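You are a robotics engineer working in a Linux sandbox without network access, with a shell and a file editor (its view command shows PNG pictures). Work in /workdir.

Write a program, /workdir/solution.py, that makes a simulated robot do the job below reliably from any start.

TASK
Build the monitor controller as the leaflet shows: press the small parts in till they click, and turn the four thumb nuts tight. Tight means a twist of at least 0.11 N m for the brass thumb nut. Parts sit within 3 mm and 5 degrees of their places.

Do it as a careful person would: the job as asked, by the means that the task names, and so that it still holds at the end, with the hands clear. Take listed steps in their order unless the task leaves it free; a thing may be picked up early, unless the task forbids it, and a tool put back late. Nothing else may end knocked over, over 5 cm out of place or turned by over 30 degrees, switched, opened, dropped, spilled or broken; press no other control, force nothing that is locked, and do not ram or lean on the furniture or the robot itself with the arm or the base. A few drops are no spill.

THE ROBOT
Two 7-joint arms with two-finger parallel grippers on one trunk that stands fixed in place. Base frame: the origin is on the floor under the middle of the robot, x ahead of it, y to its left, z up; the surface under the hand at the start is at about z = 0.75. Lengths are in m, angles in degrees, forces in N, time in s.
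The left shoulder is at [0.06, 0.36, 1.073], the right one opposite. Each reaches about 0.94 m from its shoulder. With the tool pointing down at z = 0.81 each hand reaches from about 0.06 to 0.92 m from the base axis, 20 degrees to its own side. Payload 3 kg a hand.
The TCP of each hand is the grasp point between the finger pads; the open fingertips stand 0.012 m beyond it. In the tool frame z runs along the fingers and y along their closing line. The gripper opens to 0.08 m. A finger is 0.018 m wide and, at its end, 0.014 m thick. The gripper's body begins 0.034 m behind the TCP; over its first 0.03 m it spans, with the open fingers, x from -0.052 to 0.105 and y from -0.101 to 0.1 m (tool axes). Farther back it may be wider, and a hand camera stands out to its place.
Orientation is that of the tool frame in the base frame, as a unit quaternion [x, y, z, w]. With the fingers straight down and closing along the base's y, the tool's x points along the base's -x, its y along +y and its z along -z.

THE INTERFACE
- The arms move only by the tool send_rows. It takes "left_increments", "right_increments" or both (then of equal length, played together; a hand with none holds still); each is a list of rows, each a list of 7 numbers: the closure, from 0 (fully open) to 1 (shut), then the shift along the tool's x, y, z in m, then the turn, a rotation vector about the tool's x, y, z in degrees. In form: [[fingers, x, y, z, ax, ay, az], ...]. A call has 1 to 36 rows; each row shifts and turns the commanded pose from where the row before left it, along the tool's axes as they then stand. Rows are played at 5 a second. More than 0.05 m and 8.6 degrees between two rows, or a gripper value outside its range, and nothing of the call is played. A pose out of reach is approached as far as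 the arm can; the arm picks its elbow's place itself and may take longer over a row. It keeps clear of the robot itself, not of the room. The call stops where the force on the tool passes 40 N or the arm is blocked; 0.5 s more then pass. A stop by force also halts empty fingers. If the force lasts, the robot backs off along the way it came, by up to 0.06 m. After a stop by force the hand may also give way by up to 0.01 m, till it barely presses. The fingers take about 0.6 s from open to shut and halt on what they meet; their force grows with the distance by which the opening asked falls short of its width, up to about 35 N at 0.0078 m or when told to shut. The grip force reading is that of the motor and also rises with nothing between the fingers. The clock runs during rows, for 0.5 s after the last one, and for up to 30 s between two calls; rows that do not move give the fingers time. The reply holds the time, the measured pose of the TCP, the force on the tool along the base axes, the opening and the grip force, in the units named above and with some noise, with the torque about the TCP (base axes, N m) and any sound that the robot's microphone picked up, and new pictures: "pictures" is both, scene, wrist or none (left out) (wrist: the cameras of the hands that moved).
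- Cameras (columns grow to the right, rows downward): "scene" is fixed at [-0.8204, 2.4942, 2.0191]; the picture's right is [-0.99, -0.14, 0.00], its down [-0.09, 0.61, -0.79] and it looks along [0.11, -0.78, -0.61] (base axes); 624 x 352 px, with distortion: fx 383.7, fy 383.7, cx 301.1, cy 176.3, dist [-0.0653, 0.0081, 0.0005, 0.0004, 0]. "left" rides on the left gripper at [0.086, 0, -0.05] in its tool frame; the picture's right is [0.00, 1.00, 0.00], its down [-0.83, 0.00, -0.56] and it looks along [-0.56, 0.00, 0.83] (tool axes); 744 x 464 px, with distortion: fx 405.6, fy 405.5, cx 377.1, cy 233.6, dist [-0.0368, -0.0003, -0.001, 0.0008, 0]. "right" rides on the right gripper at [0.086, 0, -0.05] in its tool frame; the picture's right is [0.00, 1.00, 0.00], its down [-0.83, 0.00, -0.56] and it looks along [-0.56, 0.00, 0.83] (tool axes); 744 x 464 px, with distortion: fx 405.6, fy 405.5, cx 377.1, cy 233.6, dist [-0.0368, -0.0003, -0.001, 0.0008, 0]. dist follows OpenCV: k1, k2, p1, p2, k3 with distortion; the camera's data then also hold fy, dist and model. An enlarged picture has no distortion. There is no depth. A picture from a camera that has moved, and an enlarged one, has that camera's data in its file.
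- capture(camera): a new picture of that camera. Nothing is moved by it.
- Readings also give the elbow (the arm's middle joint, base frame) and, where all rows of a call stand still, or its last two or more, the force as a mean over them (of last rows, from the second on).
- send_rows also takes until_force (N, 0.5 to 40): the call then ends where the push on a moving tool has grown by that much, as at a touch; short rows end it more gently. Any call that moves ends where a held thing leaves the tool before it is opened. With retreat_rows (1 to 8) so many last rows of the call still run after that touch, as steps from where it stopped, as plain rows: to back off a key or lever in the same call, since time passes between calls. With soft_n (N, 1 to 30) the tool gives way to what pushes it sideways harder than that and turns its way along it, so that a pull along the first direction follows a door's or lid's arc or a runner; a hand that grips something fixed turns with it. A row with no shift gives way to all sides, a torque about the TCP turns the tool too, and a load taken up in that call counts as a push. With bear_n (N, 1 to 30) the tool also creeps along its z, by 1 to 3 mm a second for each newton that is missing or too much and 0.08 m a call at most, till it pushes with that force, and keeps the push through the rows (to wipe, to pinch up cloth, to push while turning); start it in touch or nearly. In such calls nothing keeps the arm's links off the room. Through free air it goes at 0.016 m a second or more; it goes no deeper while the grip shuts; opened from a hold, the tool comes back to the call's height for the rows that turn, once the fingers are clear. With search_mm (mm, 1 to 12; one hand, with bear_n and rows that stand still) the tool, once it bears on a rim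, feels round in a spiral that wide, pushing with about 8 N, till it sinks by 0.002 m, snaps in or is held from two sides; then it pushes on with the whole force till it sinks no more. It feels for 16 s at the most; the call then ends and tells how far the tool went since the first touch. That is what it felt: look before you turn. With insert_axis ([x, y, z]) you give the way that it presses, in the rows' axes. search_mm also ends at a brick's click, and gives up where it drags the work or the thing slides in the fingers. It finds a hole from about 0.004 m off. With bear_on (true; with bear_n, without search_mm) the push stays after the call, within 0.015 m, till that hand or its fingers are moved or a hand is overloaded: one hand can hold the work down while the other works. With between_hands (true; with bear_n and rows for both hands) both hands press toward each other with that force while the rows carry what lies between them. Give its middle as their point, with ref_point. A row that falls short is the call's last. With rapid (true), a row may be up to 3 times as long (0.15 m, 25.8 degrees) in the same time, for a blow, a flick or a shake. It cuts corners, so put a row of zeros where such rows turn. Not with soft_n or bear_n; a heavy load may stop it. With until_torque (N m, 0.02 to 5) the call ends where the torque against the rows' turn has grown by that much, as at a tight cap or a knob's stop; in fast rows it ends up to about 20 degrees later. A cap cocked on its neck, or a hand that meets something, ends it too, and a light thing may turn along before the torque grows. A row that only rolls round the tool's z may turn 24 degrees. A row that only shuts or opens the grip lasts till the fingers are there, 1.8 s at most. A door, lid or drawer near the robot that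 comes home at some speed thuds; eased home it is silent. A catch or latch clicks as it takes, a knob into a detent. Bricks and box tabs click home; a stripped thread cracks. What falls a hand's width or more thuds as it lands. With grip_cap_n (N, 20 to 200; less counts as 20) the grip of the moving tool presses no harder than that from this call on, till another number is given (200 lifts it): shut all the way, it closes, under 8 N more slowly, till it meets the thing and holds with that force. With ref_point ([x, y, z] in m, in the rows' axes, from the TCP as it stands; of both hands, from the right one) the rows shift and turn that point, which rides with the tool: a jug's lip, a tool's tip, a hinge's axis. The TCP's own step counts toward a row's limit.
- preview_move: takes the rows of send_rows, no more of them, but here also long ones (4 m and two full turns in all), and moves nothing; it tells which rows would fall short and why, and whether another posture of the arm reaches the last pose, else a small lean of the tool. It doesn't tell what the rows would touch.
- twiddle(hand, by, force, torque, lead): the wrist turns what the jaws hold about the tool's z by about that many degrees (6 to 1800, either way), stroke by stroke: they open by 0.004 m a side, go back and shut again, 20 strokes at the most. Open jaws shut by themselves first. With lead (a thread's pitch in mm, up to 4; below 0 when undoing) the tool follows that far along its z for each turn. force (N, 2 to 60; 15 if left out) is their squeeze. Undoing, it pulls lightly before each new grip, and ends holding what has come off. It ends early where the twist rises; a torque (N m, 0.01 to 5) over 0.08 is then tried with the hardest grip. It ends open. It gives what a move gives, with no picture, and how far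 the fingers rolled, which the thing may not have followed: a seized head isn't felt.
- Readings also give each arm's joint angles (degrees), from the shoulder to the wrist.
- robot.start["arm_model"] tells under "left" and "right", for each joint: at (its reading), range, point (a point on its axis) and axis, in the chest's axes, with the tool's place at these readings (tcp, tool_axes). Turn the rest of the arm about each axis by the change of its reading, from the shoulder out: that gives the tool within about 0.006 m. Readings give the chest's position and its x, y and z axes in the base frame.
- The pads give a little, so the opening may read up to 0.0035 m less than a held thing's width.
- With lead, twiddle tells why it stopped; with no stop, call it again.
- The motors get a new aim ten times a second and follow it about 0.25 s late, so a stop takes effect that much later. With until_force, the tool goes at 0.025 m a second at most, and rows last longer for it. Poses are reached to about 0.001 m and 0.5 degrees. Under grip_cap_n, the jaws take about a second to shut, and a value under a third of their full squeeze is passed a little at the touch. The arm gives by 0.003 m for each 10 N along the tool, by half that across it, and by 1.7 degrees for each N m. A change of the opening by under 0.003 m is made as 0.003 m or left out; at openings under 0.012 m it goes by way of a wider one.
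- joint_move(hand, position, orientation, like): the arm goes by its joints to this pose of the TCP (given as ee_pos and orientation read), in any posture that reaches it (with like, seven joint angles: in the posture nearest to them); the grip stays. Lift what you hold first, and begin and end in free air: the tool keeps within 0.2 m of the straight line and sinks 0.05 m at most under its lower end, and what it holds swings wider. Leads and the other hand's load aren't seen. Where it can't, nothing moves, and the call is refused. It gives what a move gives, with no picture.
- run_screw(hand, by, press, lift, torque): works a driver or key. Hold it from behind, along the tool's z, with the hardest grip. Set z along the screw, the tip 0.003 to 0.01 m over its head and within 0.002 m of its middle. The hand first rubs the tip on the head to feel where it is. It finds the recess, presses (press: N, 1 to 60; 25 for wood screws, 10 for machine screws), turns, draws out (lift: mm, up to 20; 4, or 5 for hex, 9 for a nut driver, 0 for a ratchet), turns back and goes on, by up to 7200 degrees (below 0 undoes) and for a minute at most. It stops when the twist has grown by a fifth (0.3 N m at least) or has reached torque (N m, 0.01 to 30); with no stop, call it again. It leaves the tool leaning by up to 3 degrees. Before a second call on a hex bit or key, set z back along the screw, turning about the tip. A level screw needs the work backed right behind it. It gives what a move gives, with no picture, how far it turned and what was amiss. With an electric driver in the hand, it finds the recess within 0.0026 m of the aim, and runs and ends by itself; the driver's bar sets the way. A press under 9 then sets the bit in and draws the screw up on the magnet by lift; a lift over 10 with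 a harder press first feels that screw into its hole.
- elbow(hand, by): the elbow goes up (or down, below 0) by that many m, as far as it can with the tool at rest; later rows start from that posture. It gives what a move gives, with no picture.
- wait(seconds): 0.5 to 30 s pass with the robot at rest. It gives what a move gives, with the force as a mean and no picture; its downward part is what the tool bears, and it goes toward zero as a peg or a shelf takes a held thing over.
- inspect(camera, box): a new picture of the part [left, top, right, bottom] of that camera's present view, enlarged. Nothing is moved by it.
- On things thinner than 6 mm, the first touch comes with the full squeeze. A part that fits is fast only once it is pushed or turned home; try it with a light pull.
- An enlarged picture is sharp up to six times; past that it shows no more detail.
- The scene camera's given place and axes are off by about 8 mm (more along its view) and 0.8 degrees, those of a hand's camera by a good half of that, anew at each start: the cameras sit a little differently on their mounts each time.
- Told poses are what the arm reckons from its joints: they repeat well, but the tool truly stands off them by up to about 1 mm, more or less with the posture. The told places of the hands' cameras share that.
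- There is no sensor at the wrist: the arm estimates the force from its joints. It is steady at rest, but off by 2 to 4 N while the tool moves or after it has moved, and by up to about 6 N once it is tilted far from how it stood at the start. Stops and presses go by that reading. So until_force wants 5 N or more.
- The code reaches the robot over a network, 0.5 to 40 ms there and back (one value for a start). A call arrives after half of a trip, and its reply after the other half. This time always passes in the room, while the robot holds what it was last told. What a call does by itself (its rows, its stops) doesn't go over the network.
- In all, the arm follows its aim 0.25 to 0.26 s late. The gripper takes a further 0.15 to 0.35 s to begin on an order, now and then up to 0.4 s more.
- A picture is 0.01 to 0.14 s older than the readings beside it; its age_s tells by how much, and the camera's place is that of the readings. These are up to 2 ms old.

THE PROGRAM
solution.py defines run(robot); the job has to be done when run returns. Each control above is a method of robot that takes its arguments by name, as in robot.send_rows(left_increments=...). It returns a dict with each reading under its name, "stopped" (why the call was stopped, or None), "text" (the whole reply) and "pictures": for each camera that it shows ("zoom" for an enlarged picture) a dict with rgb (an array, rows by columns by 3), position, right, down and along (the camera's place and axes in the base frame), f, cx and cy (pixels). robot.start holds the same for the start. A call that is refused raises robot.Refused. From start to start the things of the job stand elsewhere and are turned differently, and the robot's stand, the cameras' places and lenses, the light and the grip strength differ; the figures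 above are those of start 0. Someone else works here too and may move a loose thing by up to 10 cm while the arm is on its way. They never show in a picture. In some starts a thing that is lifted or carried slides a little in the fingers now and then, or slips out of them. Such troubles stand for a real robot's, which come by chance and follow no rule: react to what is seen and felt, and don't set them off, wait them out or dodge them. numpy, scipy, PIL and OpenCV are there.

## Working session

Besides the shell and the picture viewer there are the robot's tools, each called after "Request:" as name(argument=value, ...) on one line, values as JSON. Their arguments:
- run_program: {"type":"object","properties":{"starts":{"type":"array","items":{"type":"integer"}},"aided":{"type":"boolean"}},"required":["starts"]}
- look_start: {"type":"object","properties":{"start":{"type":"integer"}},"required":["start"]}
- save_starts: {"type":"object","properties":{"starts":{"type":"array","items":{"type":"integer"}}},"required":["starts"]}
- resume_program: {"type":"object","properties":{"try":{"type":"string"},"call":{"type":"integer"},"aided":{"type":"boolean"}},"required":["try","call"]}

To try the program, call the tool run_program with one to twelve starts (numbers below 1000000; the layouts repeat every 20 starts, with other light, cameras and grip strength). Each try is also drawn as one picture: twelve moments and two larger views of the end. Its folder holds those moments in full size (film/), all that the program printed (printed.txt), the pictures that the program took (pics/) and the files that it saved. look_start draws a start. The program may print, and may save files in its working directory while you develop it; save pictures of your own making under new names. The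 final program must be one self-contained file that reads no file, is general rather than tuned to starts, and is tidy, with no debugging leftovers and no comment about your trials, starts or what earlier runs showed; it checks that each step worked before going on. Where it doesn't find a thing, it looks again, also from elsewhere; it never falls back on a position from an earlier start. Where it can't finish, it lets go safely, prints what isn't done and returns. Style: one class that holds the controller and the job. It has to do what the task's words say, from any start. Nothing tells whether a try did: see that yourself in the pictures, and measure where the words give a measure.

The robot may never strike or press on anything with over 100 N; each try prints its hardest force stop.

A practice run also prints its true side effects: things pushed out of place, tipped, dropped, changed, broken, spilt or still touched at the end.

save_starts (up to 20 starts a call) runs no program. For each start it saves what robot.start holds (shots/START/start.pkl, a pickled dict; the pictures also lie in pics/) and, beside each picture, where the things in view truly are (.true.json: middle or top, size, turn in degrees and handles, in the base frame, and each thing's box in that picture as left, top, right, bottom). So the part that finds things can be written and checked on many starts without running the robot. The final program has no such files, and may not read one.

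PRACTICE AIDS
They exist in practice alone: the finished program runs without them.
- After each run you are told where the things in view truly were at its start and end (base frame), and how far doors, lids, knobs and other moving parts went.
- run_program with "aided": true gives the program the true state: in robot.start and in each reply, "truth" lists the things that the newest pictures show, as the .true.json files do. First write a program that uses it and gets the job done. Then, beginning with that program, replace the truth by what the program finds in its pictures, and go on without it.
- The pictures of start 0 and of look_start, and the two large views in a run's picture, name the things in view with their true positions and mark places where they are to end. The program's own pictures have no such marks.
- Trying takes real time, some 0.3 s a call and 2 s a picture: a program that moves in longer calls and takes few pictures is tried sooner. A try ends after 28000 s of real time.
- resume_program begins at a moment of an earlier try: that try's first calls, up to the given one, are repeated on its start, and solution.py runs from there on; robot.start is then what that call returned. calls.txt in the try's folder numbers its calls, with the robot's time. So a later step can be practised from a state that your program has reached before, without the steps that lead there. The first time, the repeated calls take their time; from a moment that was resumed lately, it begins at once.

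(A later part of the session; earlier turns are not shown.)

Request:
run_program(starts=[0,1,2,3,4,5,6,8,9,10], aided=true)

```text
start 0: the program ran to its end; ended at 652 s after 356 calls; force stops 0; side effects: none; picture: runs/045_start0/film.png
truly, at the start (base frame, m): steel controller base middle [0.551, -0.01, 0.784], turned -90.0 degrees; green controller board middle [0.428, 0.184, 0.77], turned 175.0 degrees; white spacer middle [0.646, -0.075, 0.771], turned 124.0 degrees; clear cover middle [0.57, 0.205, 0.767], turned -90.0 degrees; red firmware module middle [0.64, -0.268, 0.76], turned 104.0 degrees; yellow voltage jumper middle [0.658, -0.171, 0.761], turned 18.0 degrees; brass thumb nut middle [0.675, -0.294, 0.763], turned -65.0 degrees; brass thumb nut middle [0.589, -0.294, 0.763], turned 171.0 degrees; yellow cloth middle [0.804, 0.422, 0.772], its own corners [[0.694, 0.391, 0.751], [0.817, 0.386, 0.751], [0.848, 0.503, 0.751], [0.775, 0.368, 0.772]], 18% lying open; leaflet middle [0.838, -0.005, 0.883], turned -90.0 degrees; blue kit board middle [0.551, -0.01, 0.758], turned -90.0 degrees
truly, at the end (base frame, m): steel controller base middle [0.551, -0.01, 0.784], turned -90.0 degrees; green controller board middle [0.428, 0.184, 0.77], turned 175.0 degrees; white spacer middle [0.5, 0.259, 0.771], turned -95.0 degrees; white spacer middle [0.431, -0.073, 0.771], turned -123.0 degrees; white spacer middle [0.646, -0.075, 0.771], turned 124.0 degrees; clear cover middle [0.57, 0.205, 0.767], turned -90.0 degrees; black heat sink middle [0.365, 0.055, 0.759], turned 123.0 degrees; red firmware module middle [0.64, -0.268, 0.76], turned 104.0 degrees; blue audio module middle [0.491, -0.193, 0.76], turned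 151.0 degrees; orange fuse middle [0.423, 0.08, 0.76], turned -53.0 degrees; yellow voltage jumper middle [0.658, -0.171, 0.761], turned 18.0 degrees; brass thumb nut middle [0.471, 0.032, 0.763], turned -164.0 degrees; brass thumb nut middle [0.675, -0.294, 0.763], turned -65.0 degrees; brass thumb nut middle [0.589, -0.294, 0.763], turned 171.0 degrees; yellow cloth middle [0.804, 0.422, 0.772], its own corners [[0.694, 0.391, 0.751], [0.817, 0.386, 0.751], [0.848, 0.503, 0.751], [0.775, 0.368, 0.772]], 18% lying open
48 Trouble with the board: there is no way to grasp the board
90 Trouble with the board: there is no way to grasp the board
134 Trouble with the board: there is no way to grasp the board
180 Trouble with the board: there is no way to grasp the board
220 Trouble with the board: there is no way to grasp the board
261 Trouble with the board: there is no way to grasp the board
305 Trouble with the board: there is no way to grasp the board
350 Trouble with the board: there is no way to grasp the board
356 Not built in: board, heat sink, blue module, red module, fuse, jumper, spacer, spacer, spacer, spacer, cover, 
 356 END built 0 of 15 sim 652.4 real 1453

start 1: the program ran to its end; ended at 1587 s after 983 calls; force stops 0; side effects: none; picture: runs/045_start1/film.png
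truly, at the start (base frame, m): steel controller base middle [0.673, 0.005, 0.784], turned -160.0 degrees; green controller board middle [0.552, 0.199, 0.77], turned 29.0 degrees; white spacer middle [0.81, 0.375, 0.764], turned 125.0 degrees; white spacer middle [0.767, 0.442, 0.764], turned -54.0 degrees; white spacer middle [0.769, 0.117, 0.771], turned -109.0 degrees; white spacer middle [0.638, 0.117, 0.771], turned 130.0 degrees; clear cover middle [0.666, 0.26, 0.767], turned -90.0 degrees; black heat sink middle [0.492, 0.049, 0.766], turned 172.0 degrees; red firmware module middle [0.636, -0.135, 0.76], turned -121.0 degrees; blue audio module middle [0.758, -0.204, 0.76], turned 12.0 degrees; orange fuse middle [0.498, -0.129, 0.76], turned -53.0 degrees; yellow voltage jumper middle [0.769, -0.125, 0.761], turned 12.0 degrees; brass thumb nut middle [0.478, -0.02, 0.758], turned 91.0 degrees; brass thumb nut middle [0.51, -0.185, 0.763], turned 117.0 degrees; brass thumb nut middle [0.578, -0.145, 0.763], turned 117.0 degrees; brass thumb nut middle [0.656, -0.243, 0.763], turned 81.0 degrees
truly, at the end (base frame, m): steel controller base middle [0.669, 0.005, 0.784], turned -163.0 degrees; green controller board middle [0.668, 0.004, 0.779], turned 17.0 degrees; white spacer middle [0.735, 0.003, 0.788], turned 102.0 degrees; white spacer middle [0.722, 0.045, 0.788], turned -170.0 degrees; white spacer middle [0.602, 0.007, 0.788], turned -118.0 degrees; white spacer middle [0.615, -0.035, 0.788], turned 118.0 degrees; clear cover middle [0.666, 0.26, 0.767], turned -90.0 degrees; orange fuse middle [0.718, 0.024, 0.784], turned 18.0 degrees; yellow voltage jumper middle [0.702, 0.037, 0.786], turned 17.0 degrees; brass thumb nut middle [0.51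, -0.185, 0.763], turned 117.0 degrees; brass thumb nut middle [0.578, -0.145, 0.763], turned 117.0 degrees; brass thumb nut middle [0.656, -0.243, 0.763], turned 81.0 degrees; yellow cloth middle [0.904, 0.472, 0.772], its own corners [[0.794, 0.441, 0.751], [0.917, 0.436, 0.751], [0.948, 0.553, 0.751], [0.875, 0.418, 0.772]], 18% lying open; blue kit board middle [0.648, 0.045, 0.758], turned -90.0 degrees
81 Trouble with the heat sink: no heat sink is to be seen
223 Trouble with the red module: the red module has moved
353 Trouble with the fuse: the fuse isn't where it was seen
391 Trouble with the fuse: the fuse isn't where it was seen
429 Trouble with the fuse: the fuse isn't where it was seen
734 Trouble with the cover: the cover isn't where it was seen
768 Trouble with the cover: the cover isn't where it was seen
804 Trouble with the cover: the cover isn't where it was seen
839 Trouble with the cover: the cover isn't where it was seen
871 Trouble with the cover: there is no way to grasp the cover
906 Trouble with the cover: the cover isn't where it was seen
939 Trouble with the cover: there is no way to grasp the cover
977 Trouble with the cover: the cover isn't where it was seen
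983 Not built in: cover, nut, nut, nut, nut
 983 END built 10 of 15 sim 1587.0 real 2094

start 2: the program ran to its end; ended at 1367 s after 912 calls; force stops 0; side effects: none; picture: runs/045_start2/film.png
truly, at the start (base frame, m): steel controller base middle [0.661, 0.007, 0.784], turned -143.0 degrees; green controller board middle [0.501, 0.186, 0.764], turned 107.0 degrees; white spacer middle [0.593, 0.313, 0.771], turned -121.0 degrees; white spacer middle [0.748, 0.232, 0.771], turned -90.0 degrees; white spacer middle [0.524, 0.082, 0.771], turned 180.0 degrees; white spacer middle [0.718, 0.143, 0.771], turned -156.0 degrees; clear cover middle [0.666, 0.21, 0.767], turned -90.0 degrees; black heat sink middle [0.637, -0.113, 0.766], turned 166.0 degrees; red firmware module middle [0.612, -0.279, 0.76], turned 124.0 degrees; blue audio module middle [0.721, -0.179, 0.76], turned 155.0 degrees; yellow voltage jumper middle [0.768, -0.188, 0.761], turned 81.0 degrees; brass thumb nut middle [0.668, -0.246, 0.763], turned 0.0 degrees; brass thumb nut middle [0.582, -0.19, 0.763], turned -166.0 degrees; blue kit board middle [0.648, -0.005, 0.758], turned -90.0 degrees; leaflet middle [0.94, -0.001, 0.883], turned -87.0 degrees
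truly, at the end (base frame, m): steel controller base middle [0.661, 0.007, 0.784], turned -143.0 degrees; green controller board middle [0.66, 0.007, 0.779], turned 37.0 degrees; white spacer middle [0.698, 0.062, 0.788], turned 161.0 degrees; white spacer middle [0.725, 0.028, 0.788], turned -89.0 degrees; white spacer middle [0.624, -0.049, 0.788], turned 165.0 degrees; white spacer middle [0.598, -0.013, 0.788], turned -141.0 degrees; clear cover middle [0.518, 0.025, 0.759], turned -84.0 degrees; brass thumb nut middle [0.668, -0.246, 0.763], turned 0.0 degrees; brass thumb nut middle [0.551, -0.247, 0.763], turned -96.0 degrees; brass thumb nut middle [0.582, -0.19, 0.763], turned -166.0 degrees; yellow cloth middle [0.904, 0.422, 0.772], its own corners [[0.794, 0.391, 0.751], [0.917, 0.386, 0.751], [0.948, 0.503, 0.751], [0.875, 0.368, 0.772]], 18% lying open
135 Trouble with the blue module: stopped in row 3 (right hand): the held thing left the tool; the commanded pose 
485 Trouble with the spacer: stopped in row 5 (left hand): the held thing left the tool; the commanded pose is now
614 Trouble with the cover: the base has moved
656 Trouble with the cover: there is no way to grasp the cover
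700 Trouble with the cover: the cover isn't where it was seen
744 Trouble with the cover: there is no way to grasp the cover
782 Trouble with the cover: the cover isn't where it was seen
822 Trouble with the cover: the cover isn't where it was seen
862 Trouble with the cover: the cover isn't where it was seen
906 Trouble with the cover: the cover isn't where it was seen
912 Not built in: cover, nut, nut, nut, nut
 912 END built 10 of 15 sim 1367.2 real 1740

start 3: the program ran to its end; ended at 152 s after 111 calls; force stops 0; side effects: none; picture: runs/045_start3/film.png
truly, at the start (base frame, m): steel controller base middle [0.592, 0.122, 0.784], turned 126.0 degrees; green controller board middle [0.534, 0.33, 0.771], turned -17.0 degrees; white spacer middle [0.654, 0.455, 0.764], turned 127.0 degrees; white spacer middle [0.736, 0.483, 0.764], turned 59.0 degrees; white spacer middle [0.661, -0.051, 0.771], turned 134.0 degrees; white spacer middle [0.734, 0.214, 0.771], turned 21.0 degrees; clear cover middle [0.657, 0.307, 0.767], turned -89.0 degrees; red firmware module middle [0.586, -0.154, 0.76], turned 7.0 degrees; blue audio module middle [0.614, -0.191, 0.76], turned -83.0 degrees; orange fuse middle [0.813, 0.041, 0.756], turned -102.0 degrees; yellow voltage jumper middle [0.695, -0.148, 0.761], turned 81.0 degrees; brass thumb nut middle [0.797, 0.125, 0.763], turned -176.0 degrees; brass thumb nut middle [0.579, -0.081, 0.763], turned 59.0 degrees; brass thumb nut middle [0.76, -0.152, 0.763], turned -114.0 degrees; brass thumb nut middle [0.664, -0.136, 0.763], turned -106.0 degrees; blue kit board middle [0.643, 0.092, 0.758], turned -89.0 degrees
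truly, at the end (base frame, m): steel controller base middle [0.592, 0.122, 0.784], turned 126.0 degrees; green controller board middle [0.534, 0.33, 0.771], turned -17.0 degrees; white spacer middle [0.654, 0.455, 0.764], turned 127.0 degrees; white spacer middle [0.736, 0.483, 0.764], turned 59.0 degrees; white spacer middle [0.661, -0.051, 0.771], turned 134.0 degrees; white spacer middle [0.734, 0.214, 0.771], turned 21.0 degrees; clear cover middle [0.657, 0.307, 0.767], turned -89.0 degrees; black heat sink middle [0.489, -0.059, 0.766], turned -131.0 degrees; red firmware module middle [0.586, -0.154, 0.76], turned 7.0 degrees; blue audio module middle [0.614, -0.191, 0.76], turned -83.0 degrees; orange fuse middle [0.813, 0.041, 0.756], turned -102.0 degrees; yellow voltage jumper middle [0.695, -0.148, 0.761], turned 81.0 degrees; brass thumb nut middle [0.797, 0.125, 0.763], turned -176.0 degrees; brass thumb nut middle [0.579, -0.081, 0.763], turned 59.0 degrees; brass thumb nut middle [0.76, -0.152, 0.763], turned -114.0 degrees; brass thumb nut middle [0.664, -0.136, 0.763], turned -106.0 degrees
47 Trouble with the board: there is no way to grasp the board
71 Trouble with the board: the right hand doesn't get to where it should
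76 Trouble with the board: the right hand doesn't get to where it should
81 Trouble with the board: the right hand doesn't get to where it should
86 Trouble with the board: the right hand doesn't get to where it should
91 Trouble with the board: the right hand doesn't get to where it should
95 Trouble with the board: the right hand doesn't get to where it should
99 Trouble with the board: the right hand doesn't get to where it should
103 Trouble in getting the hands clear: the right hand doesn't get to where it should
107 Trouble in getting the hands clear: the right hand doesn't get to where it should
111 Trouble in getting the hands clear: the right hand doesn't get to where it should
111 Not built in: board, heat sink, blue module, red module, fuse, jumper, spacer, spacer, spacer, spacer, cover, 
 111 END built 0 of 15 sim 152.5 real 343

start 4: the program ran to its end; ended at 934 s after 605 calls; force stops 0; side effects: none; picture: runs/045_start4/film.png
truly, at the start (base frame, m): steel controller base middle [0.698, -0.055, 0.784], turned -90.0 degrees; green controller board middle [0.564, 0.036, 0.764], turned -68.0 degrees; white spacer middle [0.784, 0.312, 0.764], turned 116.0 degrees; white spacer middle [0.717, 0.338, 0.764], turned 157.0 degrees; white spacer middle [0.871, 0.115, 0.764], turned -6.0 degrees; white spacer middle [0.781, -0.092, 0.771], turned 37.0 degrees; clear cover middle [0.716, 0.16, 0.767], turned -90.0 degrees; black heat sink middle [0.865, -0.247, 0.763], turned 3.0 degrees; red firmware module middle [0.788, -0.274, 0.76], turned -24.0 degrees; blue audio module middle [0.662, -0.367, 0.76], turned 106.0 degrees; orange fuse middle [0.763, -0.13, 0.76], turned -98.0 degrees; yellow voltage jumper middle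 [0.642, -0.274, 0.761], turned -34.0 degrees; brass thumb nut middle [0.828, -0.123, 0.763], turned -13.0 degrees; brass thumb nut middle [0.728, -0.339, 0.763], turned -103.0 degrees; brass thumb nut middle [0.641, -0.233, 0.763], turned -10.0 degrees; brass thumb nut middle [0.816, -0.323, 0.763], turned -37.0 degrees
truly, at the end (base frame, m): steel controller base middle [0.699, -0.055, 0.784], turned -90.0 degrees; green controller board middle [0.699, -0.054, 0.779], turned -90.0 degrees; white spacer middle [0.784, 0.312, 0.764], turned 116.0 degrees; white spacer middle [0.717, 0.338, 0.764], turned 157.0 degrees; white spacer middle [0.871, 0.115, 0.764], turned -6.0 degrees; white spacer middle [0.781, -0.092, 0.771], turned 37.0 degrees; clear cover middle [0.716, 0.16, 0.767], turned -90.0 degrees; black heat sink middle [0.702, -0.042, 0.784], turned 90.0 degrees; red firmware module middle [0.703, -0.008, 0.786], turned 90.0 degrees; blue audio module middle [0.702, -0.074, 0.786], turned 90.0 degrees; orange fuse middle [0.568, 0.006, 0.76], turned -15.0 degrees; yellow voltage jumper middle [0.642, -0.274, 0.761], turned -34.0 degrees; brass thumb nut middle [0.828, -0.123, 0.763], turned -13.0 degrees; brass thumb nut middle [0.728, -0.339, 0.763], turned -103.0 degrees; brass thumb nut middle [0.641, -0.233, 0.763], turned -10.0 degrees; brass thumb nut middle [0.816, -0.323, 0.763], turned -37.0 degrees
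61 Trouble with the board: stopped in row 4 (right hand): the held thing left the tool; the commanded pose is now
139 Trouble with the heat sink: there is no way to grasp the heat sink
331 Trouble with the red module: the red module has moved
551 Trouble with the fuse: there is no way to grasp the fuse
565 Trouble with the fuse: the left hand doesn't get to where it should
570 Trouble with the fuse: the left hand doesn't get to where it should
575 Trouble with the fuse: the left hand doesn't get to where it should
580 Trouble with the fuse: the left hand doesn't get to where it should
584 Trouble with the fuse: the left hand doesn't get to where it should
588 Trouble with the fuse: the left hand doesn't get to where it should
593 Trouble with the fuse: the left hand doesn't get to where it should
597 Trouble in getting the hands clear: the left hand doesn't get to where it should
601 Trouble in getting the hands clear: the left hand doesn't get to where it should
605 Trouble in getting the hands clear: the left hand doesn't get to where it should
605 Not built in: fuse, jumper, spacer, spacer, spacer, spacer, cover, nut, nut, nut, nut
 605 END built 4 of 15 sim 934.2 real 1382

start 5: the program ran to its end; ended at 1611 s after 780 calls; force stops 0; side effects: none; picture: runs/045_start5/film.png
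truly, at the start (base frame, m): steel controller base middle [0.569, 0.055, 0.784], turned 47.0 degrees; green controller board middle [0.513, 0.26, 0.772], turned -90.0 degrees; white spacer middle [0.66, 0.405, 0.764], turned 140.0 degrees; white spacer middle [0.666, 0.326, 0.771], turned 144.0 degrees; white spacer middle [0.552, -0.062, 0.771], turned 157.0 degrees; white spacer middle [0.703, 0.158, 0.771], turned -76.0 degrees; clear cover middle [0.616, 0.26, 0.767], turned -90.0 degrees; black heat sink middle [0.729, 0.105, 0.766], turned -168.0 degrees; red firmware module middle [0.559, -0.221, 0.76], turned -41.0 degrees; blue audio module middle [0.545, -0.114, 0.76], turned 56.0 degrees; yellow voltage jumper middle [0.703, -0.228, 0.761], turned -75.0 degrees; brass thumb nut middle [0.713, -0.082, 0.763], turned -136.0 degrees; brass thumb nut middle [0.733, -0.179, 0.763], turned -45.0 degrees; brass thumb nut middle [0.735, -0.23, 0.763], turned -113.0 degrees; brass thumb nut middle [0.634, -0.178, 0.763], turned -168.0 degrees; blue kit board middle [0.598, 0.045, 0.758], turned -90.0 degrees
truly, at the end (base frame, m): steel controller base middle [0.568, 0.054, 0.784], turned 46.0 degrees; green controller board middle [0.567, 0.054, 0.779], turned -134.0 degrees; white spacer middle [0.541, -0.007, 0.788], turned 84.0 degrees; white spacer middle [0.508, 0.023, 0.788], turned 146.0 degrees; white spacer middle [0.596, 0.115, 0.788], turned -95.0 degrees; clear cover middle [0.568, 0.054, 0.803], turned -134.0 degrees; black heat sink middle [0.578, 0.061, 0.784], turned 46.0 degrees; blue audio module middle [0.556, 0.038, 0.786], turned 47.0 degrees; orange fuse middle [0.533, 0.012, 0.784], turned 47.0 degrees; brass thumb nut middle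 [0.508, 0.024, 0.811], turned -43.0 degrees; brass thumb nut middle [0.54, -0.007, 0.811], turned -111.0 degrees; yellow cloth middle [0.854, 0.472, 0.772], its own corners [[0.744, 0.441, 0.751], [0.868, 0.435, 0.751], [0.898, 0.552, 0.751], [0.825, 0.418, 0.772]], 18% lying open; blue kit board middle [0.598, 0.045, 0.758], turned -90.0 degrees
 780 END built 15 of 15 sim 1611.3 real 2451

start 6: the program ran to its end; ended at 1666 s after 823 calls; force stops 0; side effects: none; picture: runs/045_start6/film.png
truly, at the start (base frame, m): steel controller base middle [0.577, 0.132, 0.784], turned -46.0 degrees; green controller board middle [0.513, 0.31, 0.772], turned -90.0 degrees; white spacer middle [0.66, 0.411, 0.771], turned 42.0 degrees; white spacer middle [0.564, 0.405, 0.771], turned -158.0 degrees; white spacer middle [0.734, 0.106, 0.771], turned 146.0 degrees; white spacer middle [0.699, 0.195, 0.771], turned 8.0 degrees; clear cover middle [0.616, 0.31, 0.767], turned -90.0 degrees; red firmware module middle [0.562, -0.21, 0.76], turned 116.0 degrees; blue audio module middle [0.584, -0.152, 0.76], turned -174.0 degrees; orange fuse middle [0.645, 0.023, 0.76], turned 25.0 degrees; yellow voltage jumper middle [0.639, -0.236, 0.755], turned -175.0 degrees; brass thumb nut middle [0.417, 0.038, 0.756], turned 57.0 degrees; brass thumb nut middle [0.712, -0.213, 0.763], turned -130.0 degrees; brass thumb nut middle [0.738, -0.117, 0.763], turned 107.0 degrees; brass thumb nut middle [0.626, -0.087, 0.763], turned -106.0 degrees; blue kit board middle [0.598, 0.095, 0.758], turned -90.0 degrees
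truly, at the end (base frame, m): steel controller base middle [0.568, 0.132, 0.784], turned -49.0 degrees; green controller board middle [0.568, 0.132, 0.779], turned -49.0 degrees; white spacer middle [0.626, 0.099, 0.788], turned 9.0 degrees; white spacer middle [0.593, 0.07, 0.788], turned 155.0 degrees; white spacer middle [0.543, 0.194, 0.788], turned 123.0 degrees; white spacer middle [0.51, 0.165, 0.788], turned 32.0 degrees; clear cover middle [0.568, 0.131, 0.803], turned -49.0 degrees; blue audio module middle [0.583, 0.119, 0.786], turned 131.0 degrees; orange fuse middle [0.606, 0.094, 0.784], turned 131.0 degrees; yellow voltage jumper middle [0.611, 0.113, 0.786], turned -49.0 degrees; brass thumb nut middle [0.51, 0.165, 0.811], turned -24.0 degrees; brass thumb nut middle [0.626, 0.099, 0.811], turned -139.0 degrees; brass thumb nut middle [0.592, 0.07, 0.811], turned 23.0 degrees; brass thumb nut middle [0.543, 0.194, 0.811], turned -118.0 degrees; yellow cloth middle [0.854, 0.522, 0.772], its own corners [[0.744, 0.491, 0.751], [0.867, 0.486, 0.751], [0.898, 0.603, 0.751], [0.825, 0.468, 0.772]], 18% lying open; blue kit board middle [0.598, 0.095, 0.758], turned -90.0 degrees
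657 Trouble with the nut: the nut has moved
703 Trouble with the nut: the fingers meet something on their way to the nut
 823 END built 15 of 15 sim 1666.3 real 2455

start 8: the program ran to its end; ended at 716 s after 394 calls; force stops 0; side effects: none; picture: runs/045_start8/film.png
truly, at the start (base frame, m): steel controller base middle [0.565, -0.061, 0.786], turned 92.0 degrees; green controller board middle [0.416, 0.184, 0.772], turned 136.0 degrees; white spacer middle [0.533, 0.393, 0.764], turned -34.0 degrees; white spacer middle [0.636, 0.247, 0.771], turned -52.0 degrees; white spacer middle [0.471, -0.059, 0.771], turned -18.0 degrees; clear cover middle [0.516, 0.21, 0.767], turned -90.0 degrees; yellow voltage jumper middle [0.485, -0.272, 0.761], turned 26.0 degrees; brass thumb nut middle [0.619, -0.204, 0.763], turned 167.0 degrees; brass thumb nut middle [0.578, -0.199, 0.763], turned -61.0 degrees; blue kit board middle [0.498, -0.005, 0.758], turned -90.0 degrees; yellow cloth middle [0.754, 0.422, 0.772], its own corners [[0.644, 0.391, 0.751], [0.767, 0.386, 0.751], [0.798, 0.503, 0.751], [0.725, 0.368, 0.772]], 18% lying open; leaflet middle [0.785, -0.019, 0.883], turned -87.0 degrees
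truly, at the end (base frame, m): steel controller base middle [0.564, -0.061, 0.786], turned 92.0 degrees; green controller board middle [0.505, -0.003, 0.772], turned 70.0 degrees; white spacer middle [0.533, 0.393, 0.764], turned -34.0 degrees; white spacer middle [0.636, 0.247, 0.771], turned -52.0 degrees; white spacer middle [0.431, 0.024, 0.771], turned 101.0 degrees; white spacer middle [0.449, -0.051, 0.771], turned -47.0 degrees; clear cover middle [0.516, 0.21, 0.767], turned -90.0 degrees; yellow voltage jumper middle [0.485, -0.272, 0.761], turned 26.0 degrees; brass thumb nut middle [0.619, -0.204, 0.763], turned 167.0 degrees; brass thumb nut middle [0.578, -0.199, 0.763], turned -61.0 degrees; yellow cloth middle [0.754, 0.422, 0.772], its own corners [[0.644, 0.391, 0.751], [0.767, 0.386, 0.751], [0.798, 0.503, 0.751], [0.725, 0.368, 0.772]], 18% lying open
65 Trouble with the board: stopped in row 4 (left hand): the held thing left the tool; the commanded pose is now 
109 Trouble with the board: the fingers shut to 0.0 mm on the base
153 Trouble with the board: the fingers shut to 0.0 mm on the base
213 Trouble with the board: stopped in row 6 (right hand): the held thing left the tool; the commanded pose is now
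257 Trouble with the board: there is no way to grasp the board
298 Trouble with the board: there is no way to grasp the board
343 Trouble with the board: there is no way to grasp the board
388 Trouble with the board: there is no way to grasp the board
394 Not built in: board, heat sink, blue module, red module, fuse, jumper, spacer, spacer, spacer, spacer, cover, 
 394 END built 0 of 15 sim 716.0 real 1490

start 9: the program ran to its end; ended at 1696 s after 811 calls; force stops 0; side effects: none; picture: runs/045_start9/film.png
truly, at the start (base frame, m): steel controller base middle [0.701, 0.022, 0.784], turned -96.0 degrees; green controller board middle [0.571, 0.03, 0.764], turned -72.0 degrees; white spacer middle [0.671, 0.375, 0.764], turned 122.0 degrees; white spacer middle [0.692, 0.417, 0.764], turned -134.0 degrees; white spacer middle [0.845, 0.208, 0.771], turned 142.0 degrees; white spacer middle [0.787, -0.025, 0.771], turned 61.0 degrees; clear cover middle [0.716, 0.21, 0.767], turned -90.0 degrees; black heat sink middle [0.575, -0.098, 0.766], turned -166.0 degrees; red firmware module middle [0.724, -0.244, 0.76], turned -16.0 degrees; blue audio module middle [0.782, -0.243, 0.76], turned 72.0 degrees; orange fuse middle [0.847, -0.116, 0.76], turned -105.0 degrees; yellow voltage jumper middle [0.566, -0.243, 0.761], turned -149.0 degrees; brass thumb nut middle [0.605, 0.153, 0.763], turned -24.0 degrees; brass thumb nut middle [0.564, -0.197, 0.763], turned -169.0 degrees; brass thumb nut middle [0.706, -0.166, 0.763], turned 170.0 degrees; brass thumb nut middle [0.634, -0.303, 0.763], turned 102.0 degrees
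truly, at the end (base frame, m): steel controller base middle [0.697, 0.023, 0.784], turned -97.0 degrees; green controller board middle [0.697, 0.023, 0.779], turned -98.0 degrees; white spacer middle [0.667, -0.037, 0.788], turned 127.0 degrees; white spacer middle [0.71, -0.043, 0.788], turned -172.0 degrees; white spacer middle [0.727, 0.083, 0.788], turned 149.0 degrees; white spacer middle [0.684, 0.089, 0.788], turned 47.0 degrees; clear cover middle [0.697, 0.023, 0.803], turned -98.0 degrees; black heat sink middle [0.701, 0.034, 0.784], turned -98.0 degrees; blue audio module middle [0.697, 0.003, 0.786], turned 83.0 degrees; orange fuse middle [0.693, -0.031, 0.784], turned 82.0 degrees; yellow voltage jumper middle [0.711, -0.022, 0.786], turned 83.0 degrees; brass thumb nut middle [0.683, 0.088, 0.811], turned -21.0 degrees; brass thumb nut middle [0.667, -0.037, 0.811], turned 158.0 degrees; brass thumb nut middle [0.711, -0.042, 0.811], turned 121.0 degrees
 811 END built 15 of 15 sim 1695.8 real 2479

start 10: the program ran to its end; ended at 79 s after 77 calls; force stops 0; side effects: none; picture: runs/045_start10/film.png
truly, at the start (base frame, m): steel controller base middle [0.642, 0.127, 0.784], turned 32.0 degrees; green controller board middle [0.579, 0.312, 0.77], turned -89.0 degrees; white spacer middle [0.664, 0.322, 0.771], turned -130.0 degrees; white spacer middle [0.718, 0.451, 0.764], turned -145.0 degrees; white spacer middle [0.872, 0.203, 0.756], turned 90.0 degrees; white spacer middle [0.773, 0.114, 0.771], turned 32.0 degrees; clear cover middle [0.716, 0.31, 0.767], turned -90.0 degrees; black heat sink middle [0.515, -0.101, 0.759], turned 68.0 degrees; red firmware module middle [0.696, -0.068, 0.76], turned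 -120.0 degrees; blue audio module middle [0.784, -0.091, 0.76], turned -6.0 degrees; orange fuse middle [0.823, 0.095, 0.76], turned 94.0 degrees; yellow voltage jumper middle [0.813, -0.112, 0.761], turned 141.0 degrees; brass thumb nut middle [0.843, 0.059, 0.763], turned 111.0 degrees; brass thumb nut middle [0.644, -0.108, 0.763], turned 53.0 degrees; brass thumb nut middle [0.759, -0.174, 0.763], turned 85.0 degrees; brass thumb nut middle [0.665, -0.218, 0.763], turned -9.0 degrees
truly, at the end (base frame, m): steel controller base middle [0.642, 0.127, 0.784], turned 32.0 degrees; green controller board middle [0.579, 0.312, 0.77], turned -89.0 degrees; white spacer middle [0.664, 0.322, 0.771], turned -130.0 degrees; white spacer middle [0.718, 0.451, 0.764], turned -145.0 degrees; white spacer middle [0.872, 0.203, 0.756], turned 90.0 degrees; white spacer middle [0.773, 0.114, 0.771], turned 32.0 degrees; clear cover middle [0.716, 0.31, 0.767], turned -90.0 degrees; black heat sink middle [0.515, -0.101, 0.759], turned 68.0 degrees; red firmware module middle [0.696, -0.068, 0.76], turned -120.0 degrees; blue audio module middle [0.784, -0.091, 0.76], turned -6.0 degrees; orange fuse middle [0.823, 0.095, 0.76], turned 94.0 degrees; yellow voltage jumper middle [0.813, -0.112, 0.761], turned 141.0 degrees; brass thumb nut middle [0.843, 0.059, 0.763], turned 111.0 degrees; brass thumb nut middle [0.644, -0.108, 0.763], turned 53.0 degrees; brass thumb nut middle [0.759, -0.174, 0.763], turned 85.0 degrees; brass thumb nut middle [0.665, -0.218, 0.763], turned -9.0 degrees
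31 Trouble with the board: the right hand doesn't get to where it should
36 Trouble with the board: the right hand doesn't get to where it should
41 Trouble with the board: the right hand doesn't get to where it should
46 Trouble with the board: the right hand doesn't get to where it should
51 Trouble with the board: the right hand doesn't get to where it should
55 Trouble with the board: the right hand doesn't get to where it should
61 Trouble with the board: the right hand doesn't get to where it should
65 Trouble with the board: the right hand doesn't get to where it should
69 Trouble in getting the hands clear: the right hand doesn't get to where it should
73 Trouble in getting the hands clear: the right hand doesn't get to where it should
77 Trouble in getting the hands clear: the right hand doesn't get to where it should
77 Not built in: board, heat sink, blue module, red module, fuse, jumper, spacer, spacer, spacer, spacer, cover, 
  77 END built 0 of 15 sim 79.0 real 53
```

```bash
cd /workdir; cut -c1-330 runs/045_start10/log.txt | head -14; echo; tail -n +5 runs/045_start3/log.txt | cut -c1-250 | head -14; sed -n '20,32p' runs/045_start10/calls.txt
```

```text
  31 !! Trouble with the board: the right hand doesn't get to where it should
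  36 !! Trouble with the board: the right hand doesn't get to where it should
  41 !! Trouble with the board: the right hand doesn't get to where it should
  46 !! Trouble with the board: the right hand doesn't get to where it should
  51 !! Trouble with the board: the right hand doesn't get to where it should
  55 !! Trouble with the board: the right hand doesn't get to where it should
  61 !! Trouble with the board: the right hand doesn't get to where it should
  65 !! Trouble with the board: the right hand doesn't get to where it should
  69 !! Trouble in getting the hands clear: the right hand doesn't get to where it should
  73 !! Trouble in getting the hands clear: the right hand doesn't get to where it should
  77 !! Trouble in getting the hands clear: the right hand doesn't get to where it should
  77 !! Not built in: board, heat sink, blue module, red module, fuse, jumper, spacer, spacer, spacer, spacer, cover, nut, nut, nut, nut
  77 END built 0 of 15 sim 79.0 real 53

  47 study board 0.66 (534.8,331.2,766.0 y-17.1 t13.8) moved [-0.0, 0.0, 0.1] [0.0, 0.0, -0.0] truth[-0.4, 0.0, -0.3] y-17.0 t14
  47 !! Trouble with the board: there is no way to grasp the board
  71 !! Trouble with the board: the right hand doesn't get to where it should
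  76 !! Trouble with the board: the right hand doesn't get to where it should
  81 !! Trouble with the board: the right hand doesn't get to where it should
  86 !! Trouble with the board: the right hand doesn't get to where it should
  91 !! Trouble with the board: the right hand doesn't get to where it should
  95 !! Trouble with the board: the right hand doesn't get to where it should
  99 !! Trouble with the board: the right hand doesn't get to where it should
 103 !! Trouble in getting the hands clear: the right hand doesn't get to where it should
 107 !! Trouble in getting the hands clear: the right hand doesn't get to where it should
 111 !! Trouble in getting the hands clear: the right hand doesn't get to where it should
 111 !! Not built in: board, heat sink, blue module, red module, fuse, jumper, spacer, spacer, spacer, spacer, cover, nut, nut, nut, nut
 111 END built 0 of 15 sim 152.5 real 343
20 22.1 s inspect
21 23.6 s send_rows
22 25.1 s send_rows
23 26.8 s send_rows
24 28.3 s send_rows
25 28.3 s inspect
26 30.1 s send_rows
27 30.1 s inspect
28 31.7 s send_rows
29 32.8 s send_rows
30 33.8 s send_rows
31 34.5 s send_rows
32 35.4 s send_rows
```

View /workdir/runs/045_start10/film.png

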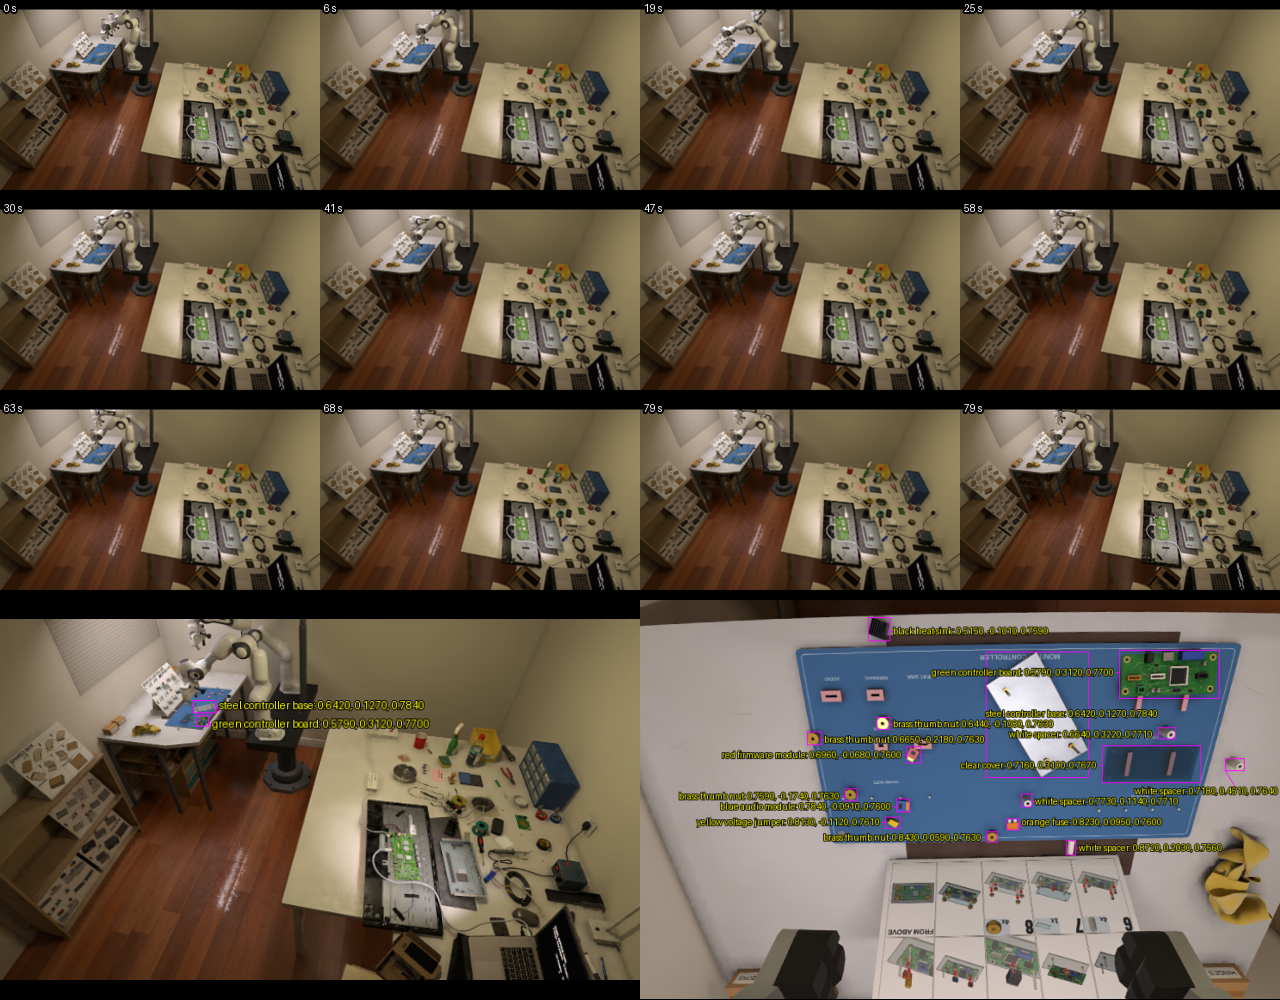

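```bash
cd /workdir && cat tmp/off.py tmp/c.py; for s in 0 3; do grep -v "^.*!!" runs/045_start$s/log.txt | head -6 | cut -c1-420; done; echo; cut -c1-260 runs/045_start8/log.txt | grep -v "stock" | head -50
```

```text
import sys,glob,pickle,time; sys.path.insert(0,'/workdir')
from core import *
np.set_printoptions(precision=2,suppress=True)
def pz(T): return f"({T[0,3]:.1f},{T[1,3]:.1f},{T[2,3]:.1f} y{heading(T[:3,0]):.1f} t{between(T[:3,2],UP):.1f})"
def tz(T): return f"({T[0,3]:.0f},{T[1,3]:.0f},{T[2,3]:.0f} y{wrap(sum(roll(1,T))):.0f} lean{between(T[:3,2],-UP):.0f})"
def load(run,k):
    S=pickle.load(open(sorted(glob.glob(f'/workdir/runs/{run}*/s{k:02d}_*.pkl'))[0],'rb'))
    b=Builder(Record(start=pickle.load(open('/workdir/shots/0/start.pkl','rb'))))
    for h,x in zip(b.hands,S['hands']): h.aim,h.mount,h.gain,h.closure=x['aim'],x['mount'],x['gain'],x['closure']
    mk=lambda t:Record(form=FORMS[t['name']],**t)
    b.built=[mk(t) for t in S['built']]; b.base=b.built[0]; b.loose=[mk(t) for t in S['loose']]; b.mat,b.leaflet,b.surveys=S['mat'],S['leaflet'],S['surveys']
    b.fixtures=[(MAT_FORM,shift(z=-1.5)@b.mat),(LEAFLET_FORM,b.leaflet),*[(f,b.mat) for f in MAT_FITTINGS]]
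    return b
from off import *
b=load(sys.argv[1],int(sys.argv[2])); name=sys.argv[3]
th=[t for t in b.loose if t.name==name][0]
print(pz(th.pose),apply(inverse(b.mat),apply(th.pose,th.form.middle)),th.pose[:3,:3])
for f,p in b.obstacles(th): print(round(gap(th.form,th.pose,f,p),1),end=' ')
print()
poses=th.pose@np.array(TWINS[name]); out=[]
for g in any_grasps(name):
    for T in poses@g.approach:
        c=min(strain(h.sign,T) for h in b.hands)
        if between(T[:3,2],-UP)<50: out.append((b.room(T,g,b.obstacles(th)),c,tz(T),g.touch,g.opening))
for o in sorted(out,reverse=True)[:12]: print(o)
  34 stock 252 s (551.1,-9.8,757.0 y90.0 t0.2) board[428, 184, 769] cover[570, 206, 766] spacer[500, 260, 771] nut[589, -294, 763] spacer[431, -72, 771] spacer[647, -75, 771] nut[675, -294, 763] heat sink[366, 55, 758] red module[640, -269, 760] blue module[491, -193, 760] nut[472, 33, 763] nut[421, -180, 761] jumper[658, -171, 761] spacer[494, 321, 764] fuse[423, 80, 760]
  34 mat (551.7,-9.8,757.0 y-0.1 t0.0) leaflet (195.0,6.3,-6.9 y-0.0 t27.0) [([87.5, -4.6, -57.2], [0.85, 0.85, 0.89]), ([86.9, -3.9, -44.1], [0.79, 0.79, 0.82])]
  34 ===== board 1 sim 38.9 real 280
  39 sight_work base 0.68 (551.5,-9.6,757.1 y90.0 t0.2) moved [0.4, 0.2, 0.1] [-0.0, 0.0, 0.0] truth[-0.4, -0.3, -0.1] y-90.0 t0
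  48 study board 0.6 (427.5,183.3,765.9 y175.2 t11.4) moved [-0.1, 0.0, 0.2] [-0.0, 0.0, -0.0] truth[0.5, -0.4, -1.1] y175.0 t11
  75 stock 107 s (551.6,-9.7,757.0 y90.0 t0.2) board[428, 184, 770] cover[570, 206, 766] spacer[500, 260, 771] nut[589, -294, 763] spacer[432, -72, 771] nut[675, -294, 763] spacer[647, -74, 771] heat sink[366, 55, 758] red module[640, -269, 760] nut[472, 32, 763] blue module[491, -193, 760] jumper[659, -171, 761] nut[420, -181, 763] spacer[494, 321, 764] fuse[423, 80, 760]
  32 stock 253 s (593.4,121.9,755.7 y126.3 t0.5) board[535, 330, 770] cover[658, 307, 766] spacer[735, 214, 771] nut[580, -81, 762] spacer[661, -51, 769] nut[665, -136, 763] nut[761, -153, 763] nut[799, 124, 762] jumper[697, -149, 760] red module[587, -155, 759] blue module[615, -192, 759] fuse[814, 41, 754] heat sink[489, -60, 763] spacer[654, 456, 764] spacer[737, 484, 764]
  32 mat (644.1,91.3,757.0 y1.0 t0.0) leaflet (202.7,0.3,-6.9 y-1.0 t27.0) [([87.6, 2.7, -53.5], [1.02, 1.0, 0.98]), ([87.7, -1.4, -50.9], [0.82, 0.84, 0.83])]
  32 ===== board 1 sim 36.5 real 279
  41 sight_work base 0.56 (593.0,122.7,756.0 y126.5 t0.5) moved [-0.4, 0.9, 0.3] [-0.0, -0.0, 0.2] truth[-1.1, -0.5, 1.0] y126.0 t0
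  47 study board 0.66 (534.8,331.2,766.0 y-17.1 t13.8) moved [-0.0, 0.0, 0.1] [0.0, 0.0, -0.0] truth[-0.4, 0.0, -0.3] y-17.0 t14
 111 END built 0 of 15 sim 152.5 real 343

  34 mat (499.3,-5.4,757.0 y-0.0 t0.0) leaflet (195.5,-10.4,-6.9 y3.0 t27.1) [([92.1, -1.3, -59.0], [0.98, 0.91, 0.88]), ([88.9, -1.1, -57.4], [0.97, 0.9, 0.87])]
  34 ===== board 1 sim 39.5 real 290
  40 sight_work base 0.67 (566.3,-61.6,757.3 y91.7 t0.7) moved [0.0, 0.5, 0.3] [-0.0, -0.0, 0.0] truth[-1.1, 0.3, 1.7] y92.0 t1
  48 study board 0.66 (415.8,184.3,766.9 y135.9 t0.0) moved [-0.0, 0.0, 0.1] [0.0, 0.0, 0.0] truth[0.2, -0.3, -0.3] y136.0 t0
  48 take board left (416,184,774 y-44 lean0) cost 5.1 touch 12 room 2.6
  53 take board 0.68 (415.5,184.3,766.8 y135.8 t0.1) moved [-0.3, 0.0, -0.2] [0.1, 0.1, -0.1] truth[0.5, -0.3, -0.2] y136.0 t0
  56   held 57.4 of 57.7 miss [0.3, 0.0, -0.3]
  58 sight_load board 0.64 (415.0,184.6,791.4 y135.8 t0.1) moved [-0.0, -0.1, 0.3] [0.0, -0.2, -0.2] truth[-0.0, -0.6, 0.2] y136.0 t0
  58 insert left width 57.4
  63 sight_load board 0.67 (500.5,-62.5,847.3 y91.7 t1.0) moved [-0.1, -0.0, 0.1] [0.0, -0.1, -0.0] truth[0.6, -0.6, 0.3] y92.0 t1
  64 sight_work base 0.66 (565.1,-61.7,757.3 y91.7 t0.7) moved [-1.2, -0.1, -0.0] [-0.0, 0.0, -0.0] truth[0.1, 0.4, 1.7] y92.0 t1
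  65 STOP send_rows stopped in row 4 (left hand): the held thing left the tool; the commanded pose is now the measured one
  65 !! Trouble with the board: stopped in row 4 (left hand): the held thing left the tool; the commanded pose is now the measured one
  94 ===== board 1 sim 141.5 real 491
 101 sight_work base 0.41 (700.2,-250.3,750.0 y90.0 t0.0) moved [0.5, -0.2, -0.0] [0.0, -0.0, 0.0] truth[-135.2, 189.3, 9.0] y92.0 t1
 101 sight_work base 0.41 (700.2,-250.4,750.0 y90.0 t0.0) moved [0.5, -0.4, -0.0] [0.0, -0.0, 0.0] truth[-135.2, 189.4, 9.0] y92.0 t1
 101 take base right (700,-313,792 y90 lean0) cost 12.2 touch 0 room 8
 106 take base 0.32 (700.4,-250.4,750.0 y90.0 t0.0) moved [0.1, -0.0, -0.0] [0.0, -0.0, 0.1] truth[-135.4, 189.4, 9.0] y92.0 t1
 109 !! Trouble with the board: the fingers shut to 0.0 mm on the base
 140 ===== board 1 sim 229.7 real 637
 146 sight_work base 0.36 (699.6,-191.3,762.7 y89.8 t14.1) moved [1.6, 0.1, -0.0] [0.0, -0.0, 0.3] truth[-128.1, 130.1, -2.9] y92.0 t1
 146 sight_work base 0.36 (699.7,-190.0,762.7 y89.8 t14.1) moved [1.6, 1.5, -0.0] [0.0, -0.0, 0.3] truth[-128.1, 128.8, -2.9] y92.0 t1
 146 take base right (689,-253,804 y90 lean14) cost 12.3 touch 0 room 7.4
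 150 take base 0.27 (700.0,-190.0,762.7 y89.8 t14.2) moved [0.3, -0.0, -0.0] [-0.0, -0.1, -0.0] truth[-128.4, 128.8, -2.9] y92.0 t1
 153 !! Trouble with the board: the fingers shut to 0.0 mm on the base
 183 ===== board 1 sim 313.8 real 786
 193 sight_work base 0.32 (700.1,-159.3,750.0 y90.0 t0.0) moved [0.3, -0.1, -0.0] [-0.0, -0.0, 0.3] truth[-135.1, 98.3, 9.0] y92.0 t1
 193 sight_work base 0.32 (700.1,-157.0,750.0 y90.0 t0.0) moved [0.3, 2.3, -0.0] [-0.0, -0.0, 0.3] truth[-135.1, 96.0, 9.0] y92.0 t1
 199 study board 0.65 (565.3,-60.8,775.4 y91.7 t1.1) moved [-0.0, -0.0, 0.0] [-0.0, 0.0, -0.0] truth[-0.3, -0.3, 0.2] y92.0 t1
 199 take board right (565,-61,785 y92 lean1) cost 2.5 touch 12 room 8
 204 take board 0.69 (565.3,-60.7,775.3 y91.6 t1.1) moved [-0.1, 0.1, -0.1] [0.0, 0.0, -0.2] truth[-0.3, -0.4, 0.3] y92.0 t1
 207   held 57.5 of 57.7 miss [-0.2, 0.0, 0.2]
 209 sight_load board 0.68 (564.5,-60.7,799.7 y91.5 t1.1) moved [0.2, 0.0, 0.3] [-0.1, -0.1, -0.1] truth[-0.4, -0.4, -0.1] y92.0 t1
 213 STOP send_rows stopped in row 6 (right hand): the held thing left the tool; the commanded pose is now the measured one
 213 !! Trouble with the board: stopped in row 6 (right hand): the held thing left the tool; the commanded pose is now the measured one
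 242 ===== board 1 sim 418.4 real 964
 248 sight_work base 0.62 (565.7,-61.5,757.3 y92.0 t0.7) moved [0.2, 0.6, 0.3] [-0.0, -0.0, -0.1] truth[-1.6, 0.2, 1.7] y92.0 t1
 257 study board 0.67 (506.5,-3.0,767.1 y70.1 t16.1) moved [-0.0, 0.0, 0.0] [-0.0, -0.0, 0.0] truth[-0.1, -0.5, -0.3] y70.0 t16
 257 !! Trouble with the board: there is no way to grasp the board
 286 ===== board 1 sim 500.6 real 1141
 292 sight_work base 0.67 (565.2,-61.8,758.2 y91.9 t1.0) moved [-0.2, 0.2, 0.2] [-0.0, 0.0, -0.0] truth[-1.0, 0.4, 0.8] y92.0 t1
 298 study board 0.69 (507.4,-3.2,766.5 y70.0 t16.0) moved [-0.0, -0.0, 0.0] [-0.0, -0.0, -0.0] truth[-1.0, -0.4, 0.3] y70.0 t16
 298 !! Trouble with the board: there is no way to grasp the board
 327 ===== board 1 sim 577.4 real 1300
 336 sight_work base 0.65 (565.4,-61.5,757.3 y92.1 t0.7) moved [-0.4, 0.2, 0.3] [-0.0, -0.0, 0.1] truth[-1.2, 0.2, 1.7] y92.0 t1
 343 study board 0.72 (507.0,-3.2,767.0 y69.8 t16.0) moved [-0.0, -0.0, 0.0] [-0.0, 0.0, -0.0] truth[-0.6, -0.3, -0.2] y70.0 t16
 343 !! Trouble with the board: there is no way to grasp the board
 373 ===== board 1 sim 658.7 real 1457
 379 sight_work base 0.65 (565.8,-61.4,757.3 y92.1 t0.6) moved [0.3, 0.1, 0.3] [-0.0, -0.0, -0.1] truth[-1.7, 0.1, 1.7] y92.0 t1
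 388 study board 0.67 (506.1,-2.9,767.6 y70.2 t15.8) moved [-0.0, 0.0, 0.1] [0.0, -0.0, 0.0] truth[0.3, -0.6, -0.8] y70.0 t16
```

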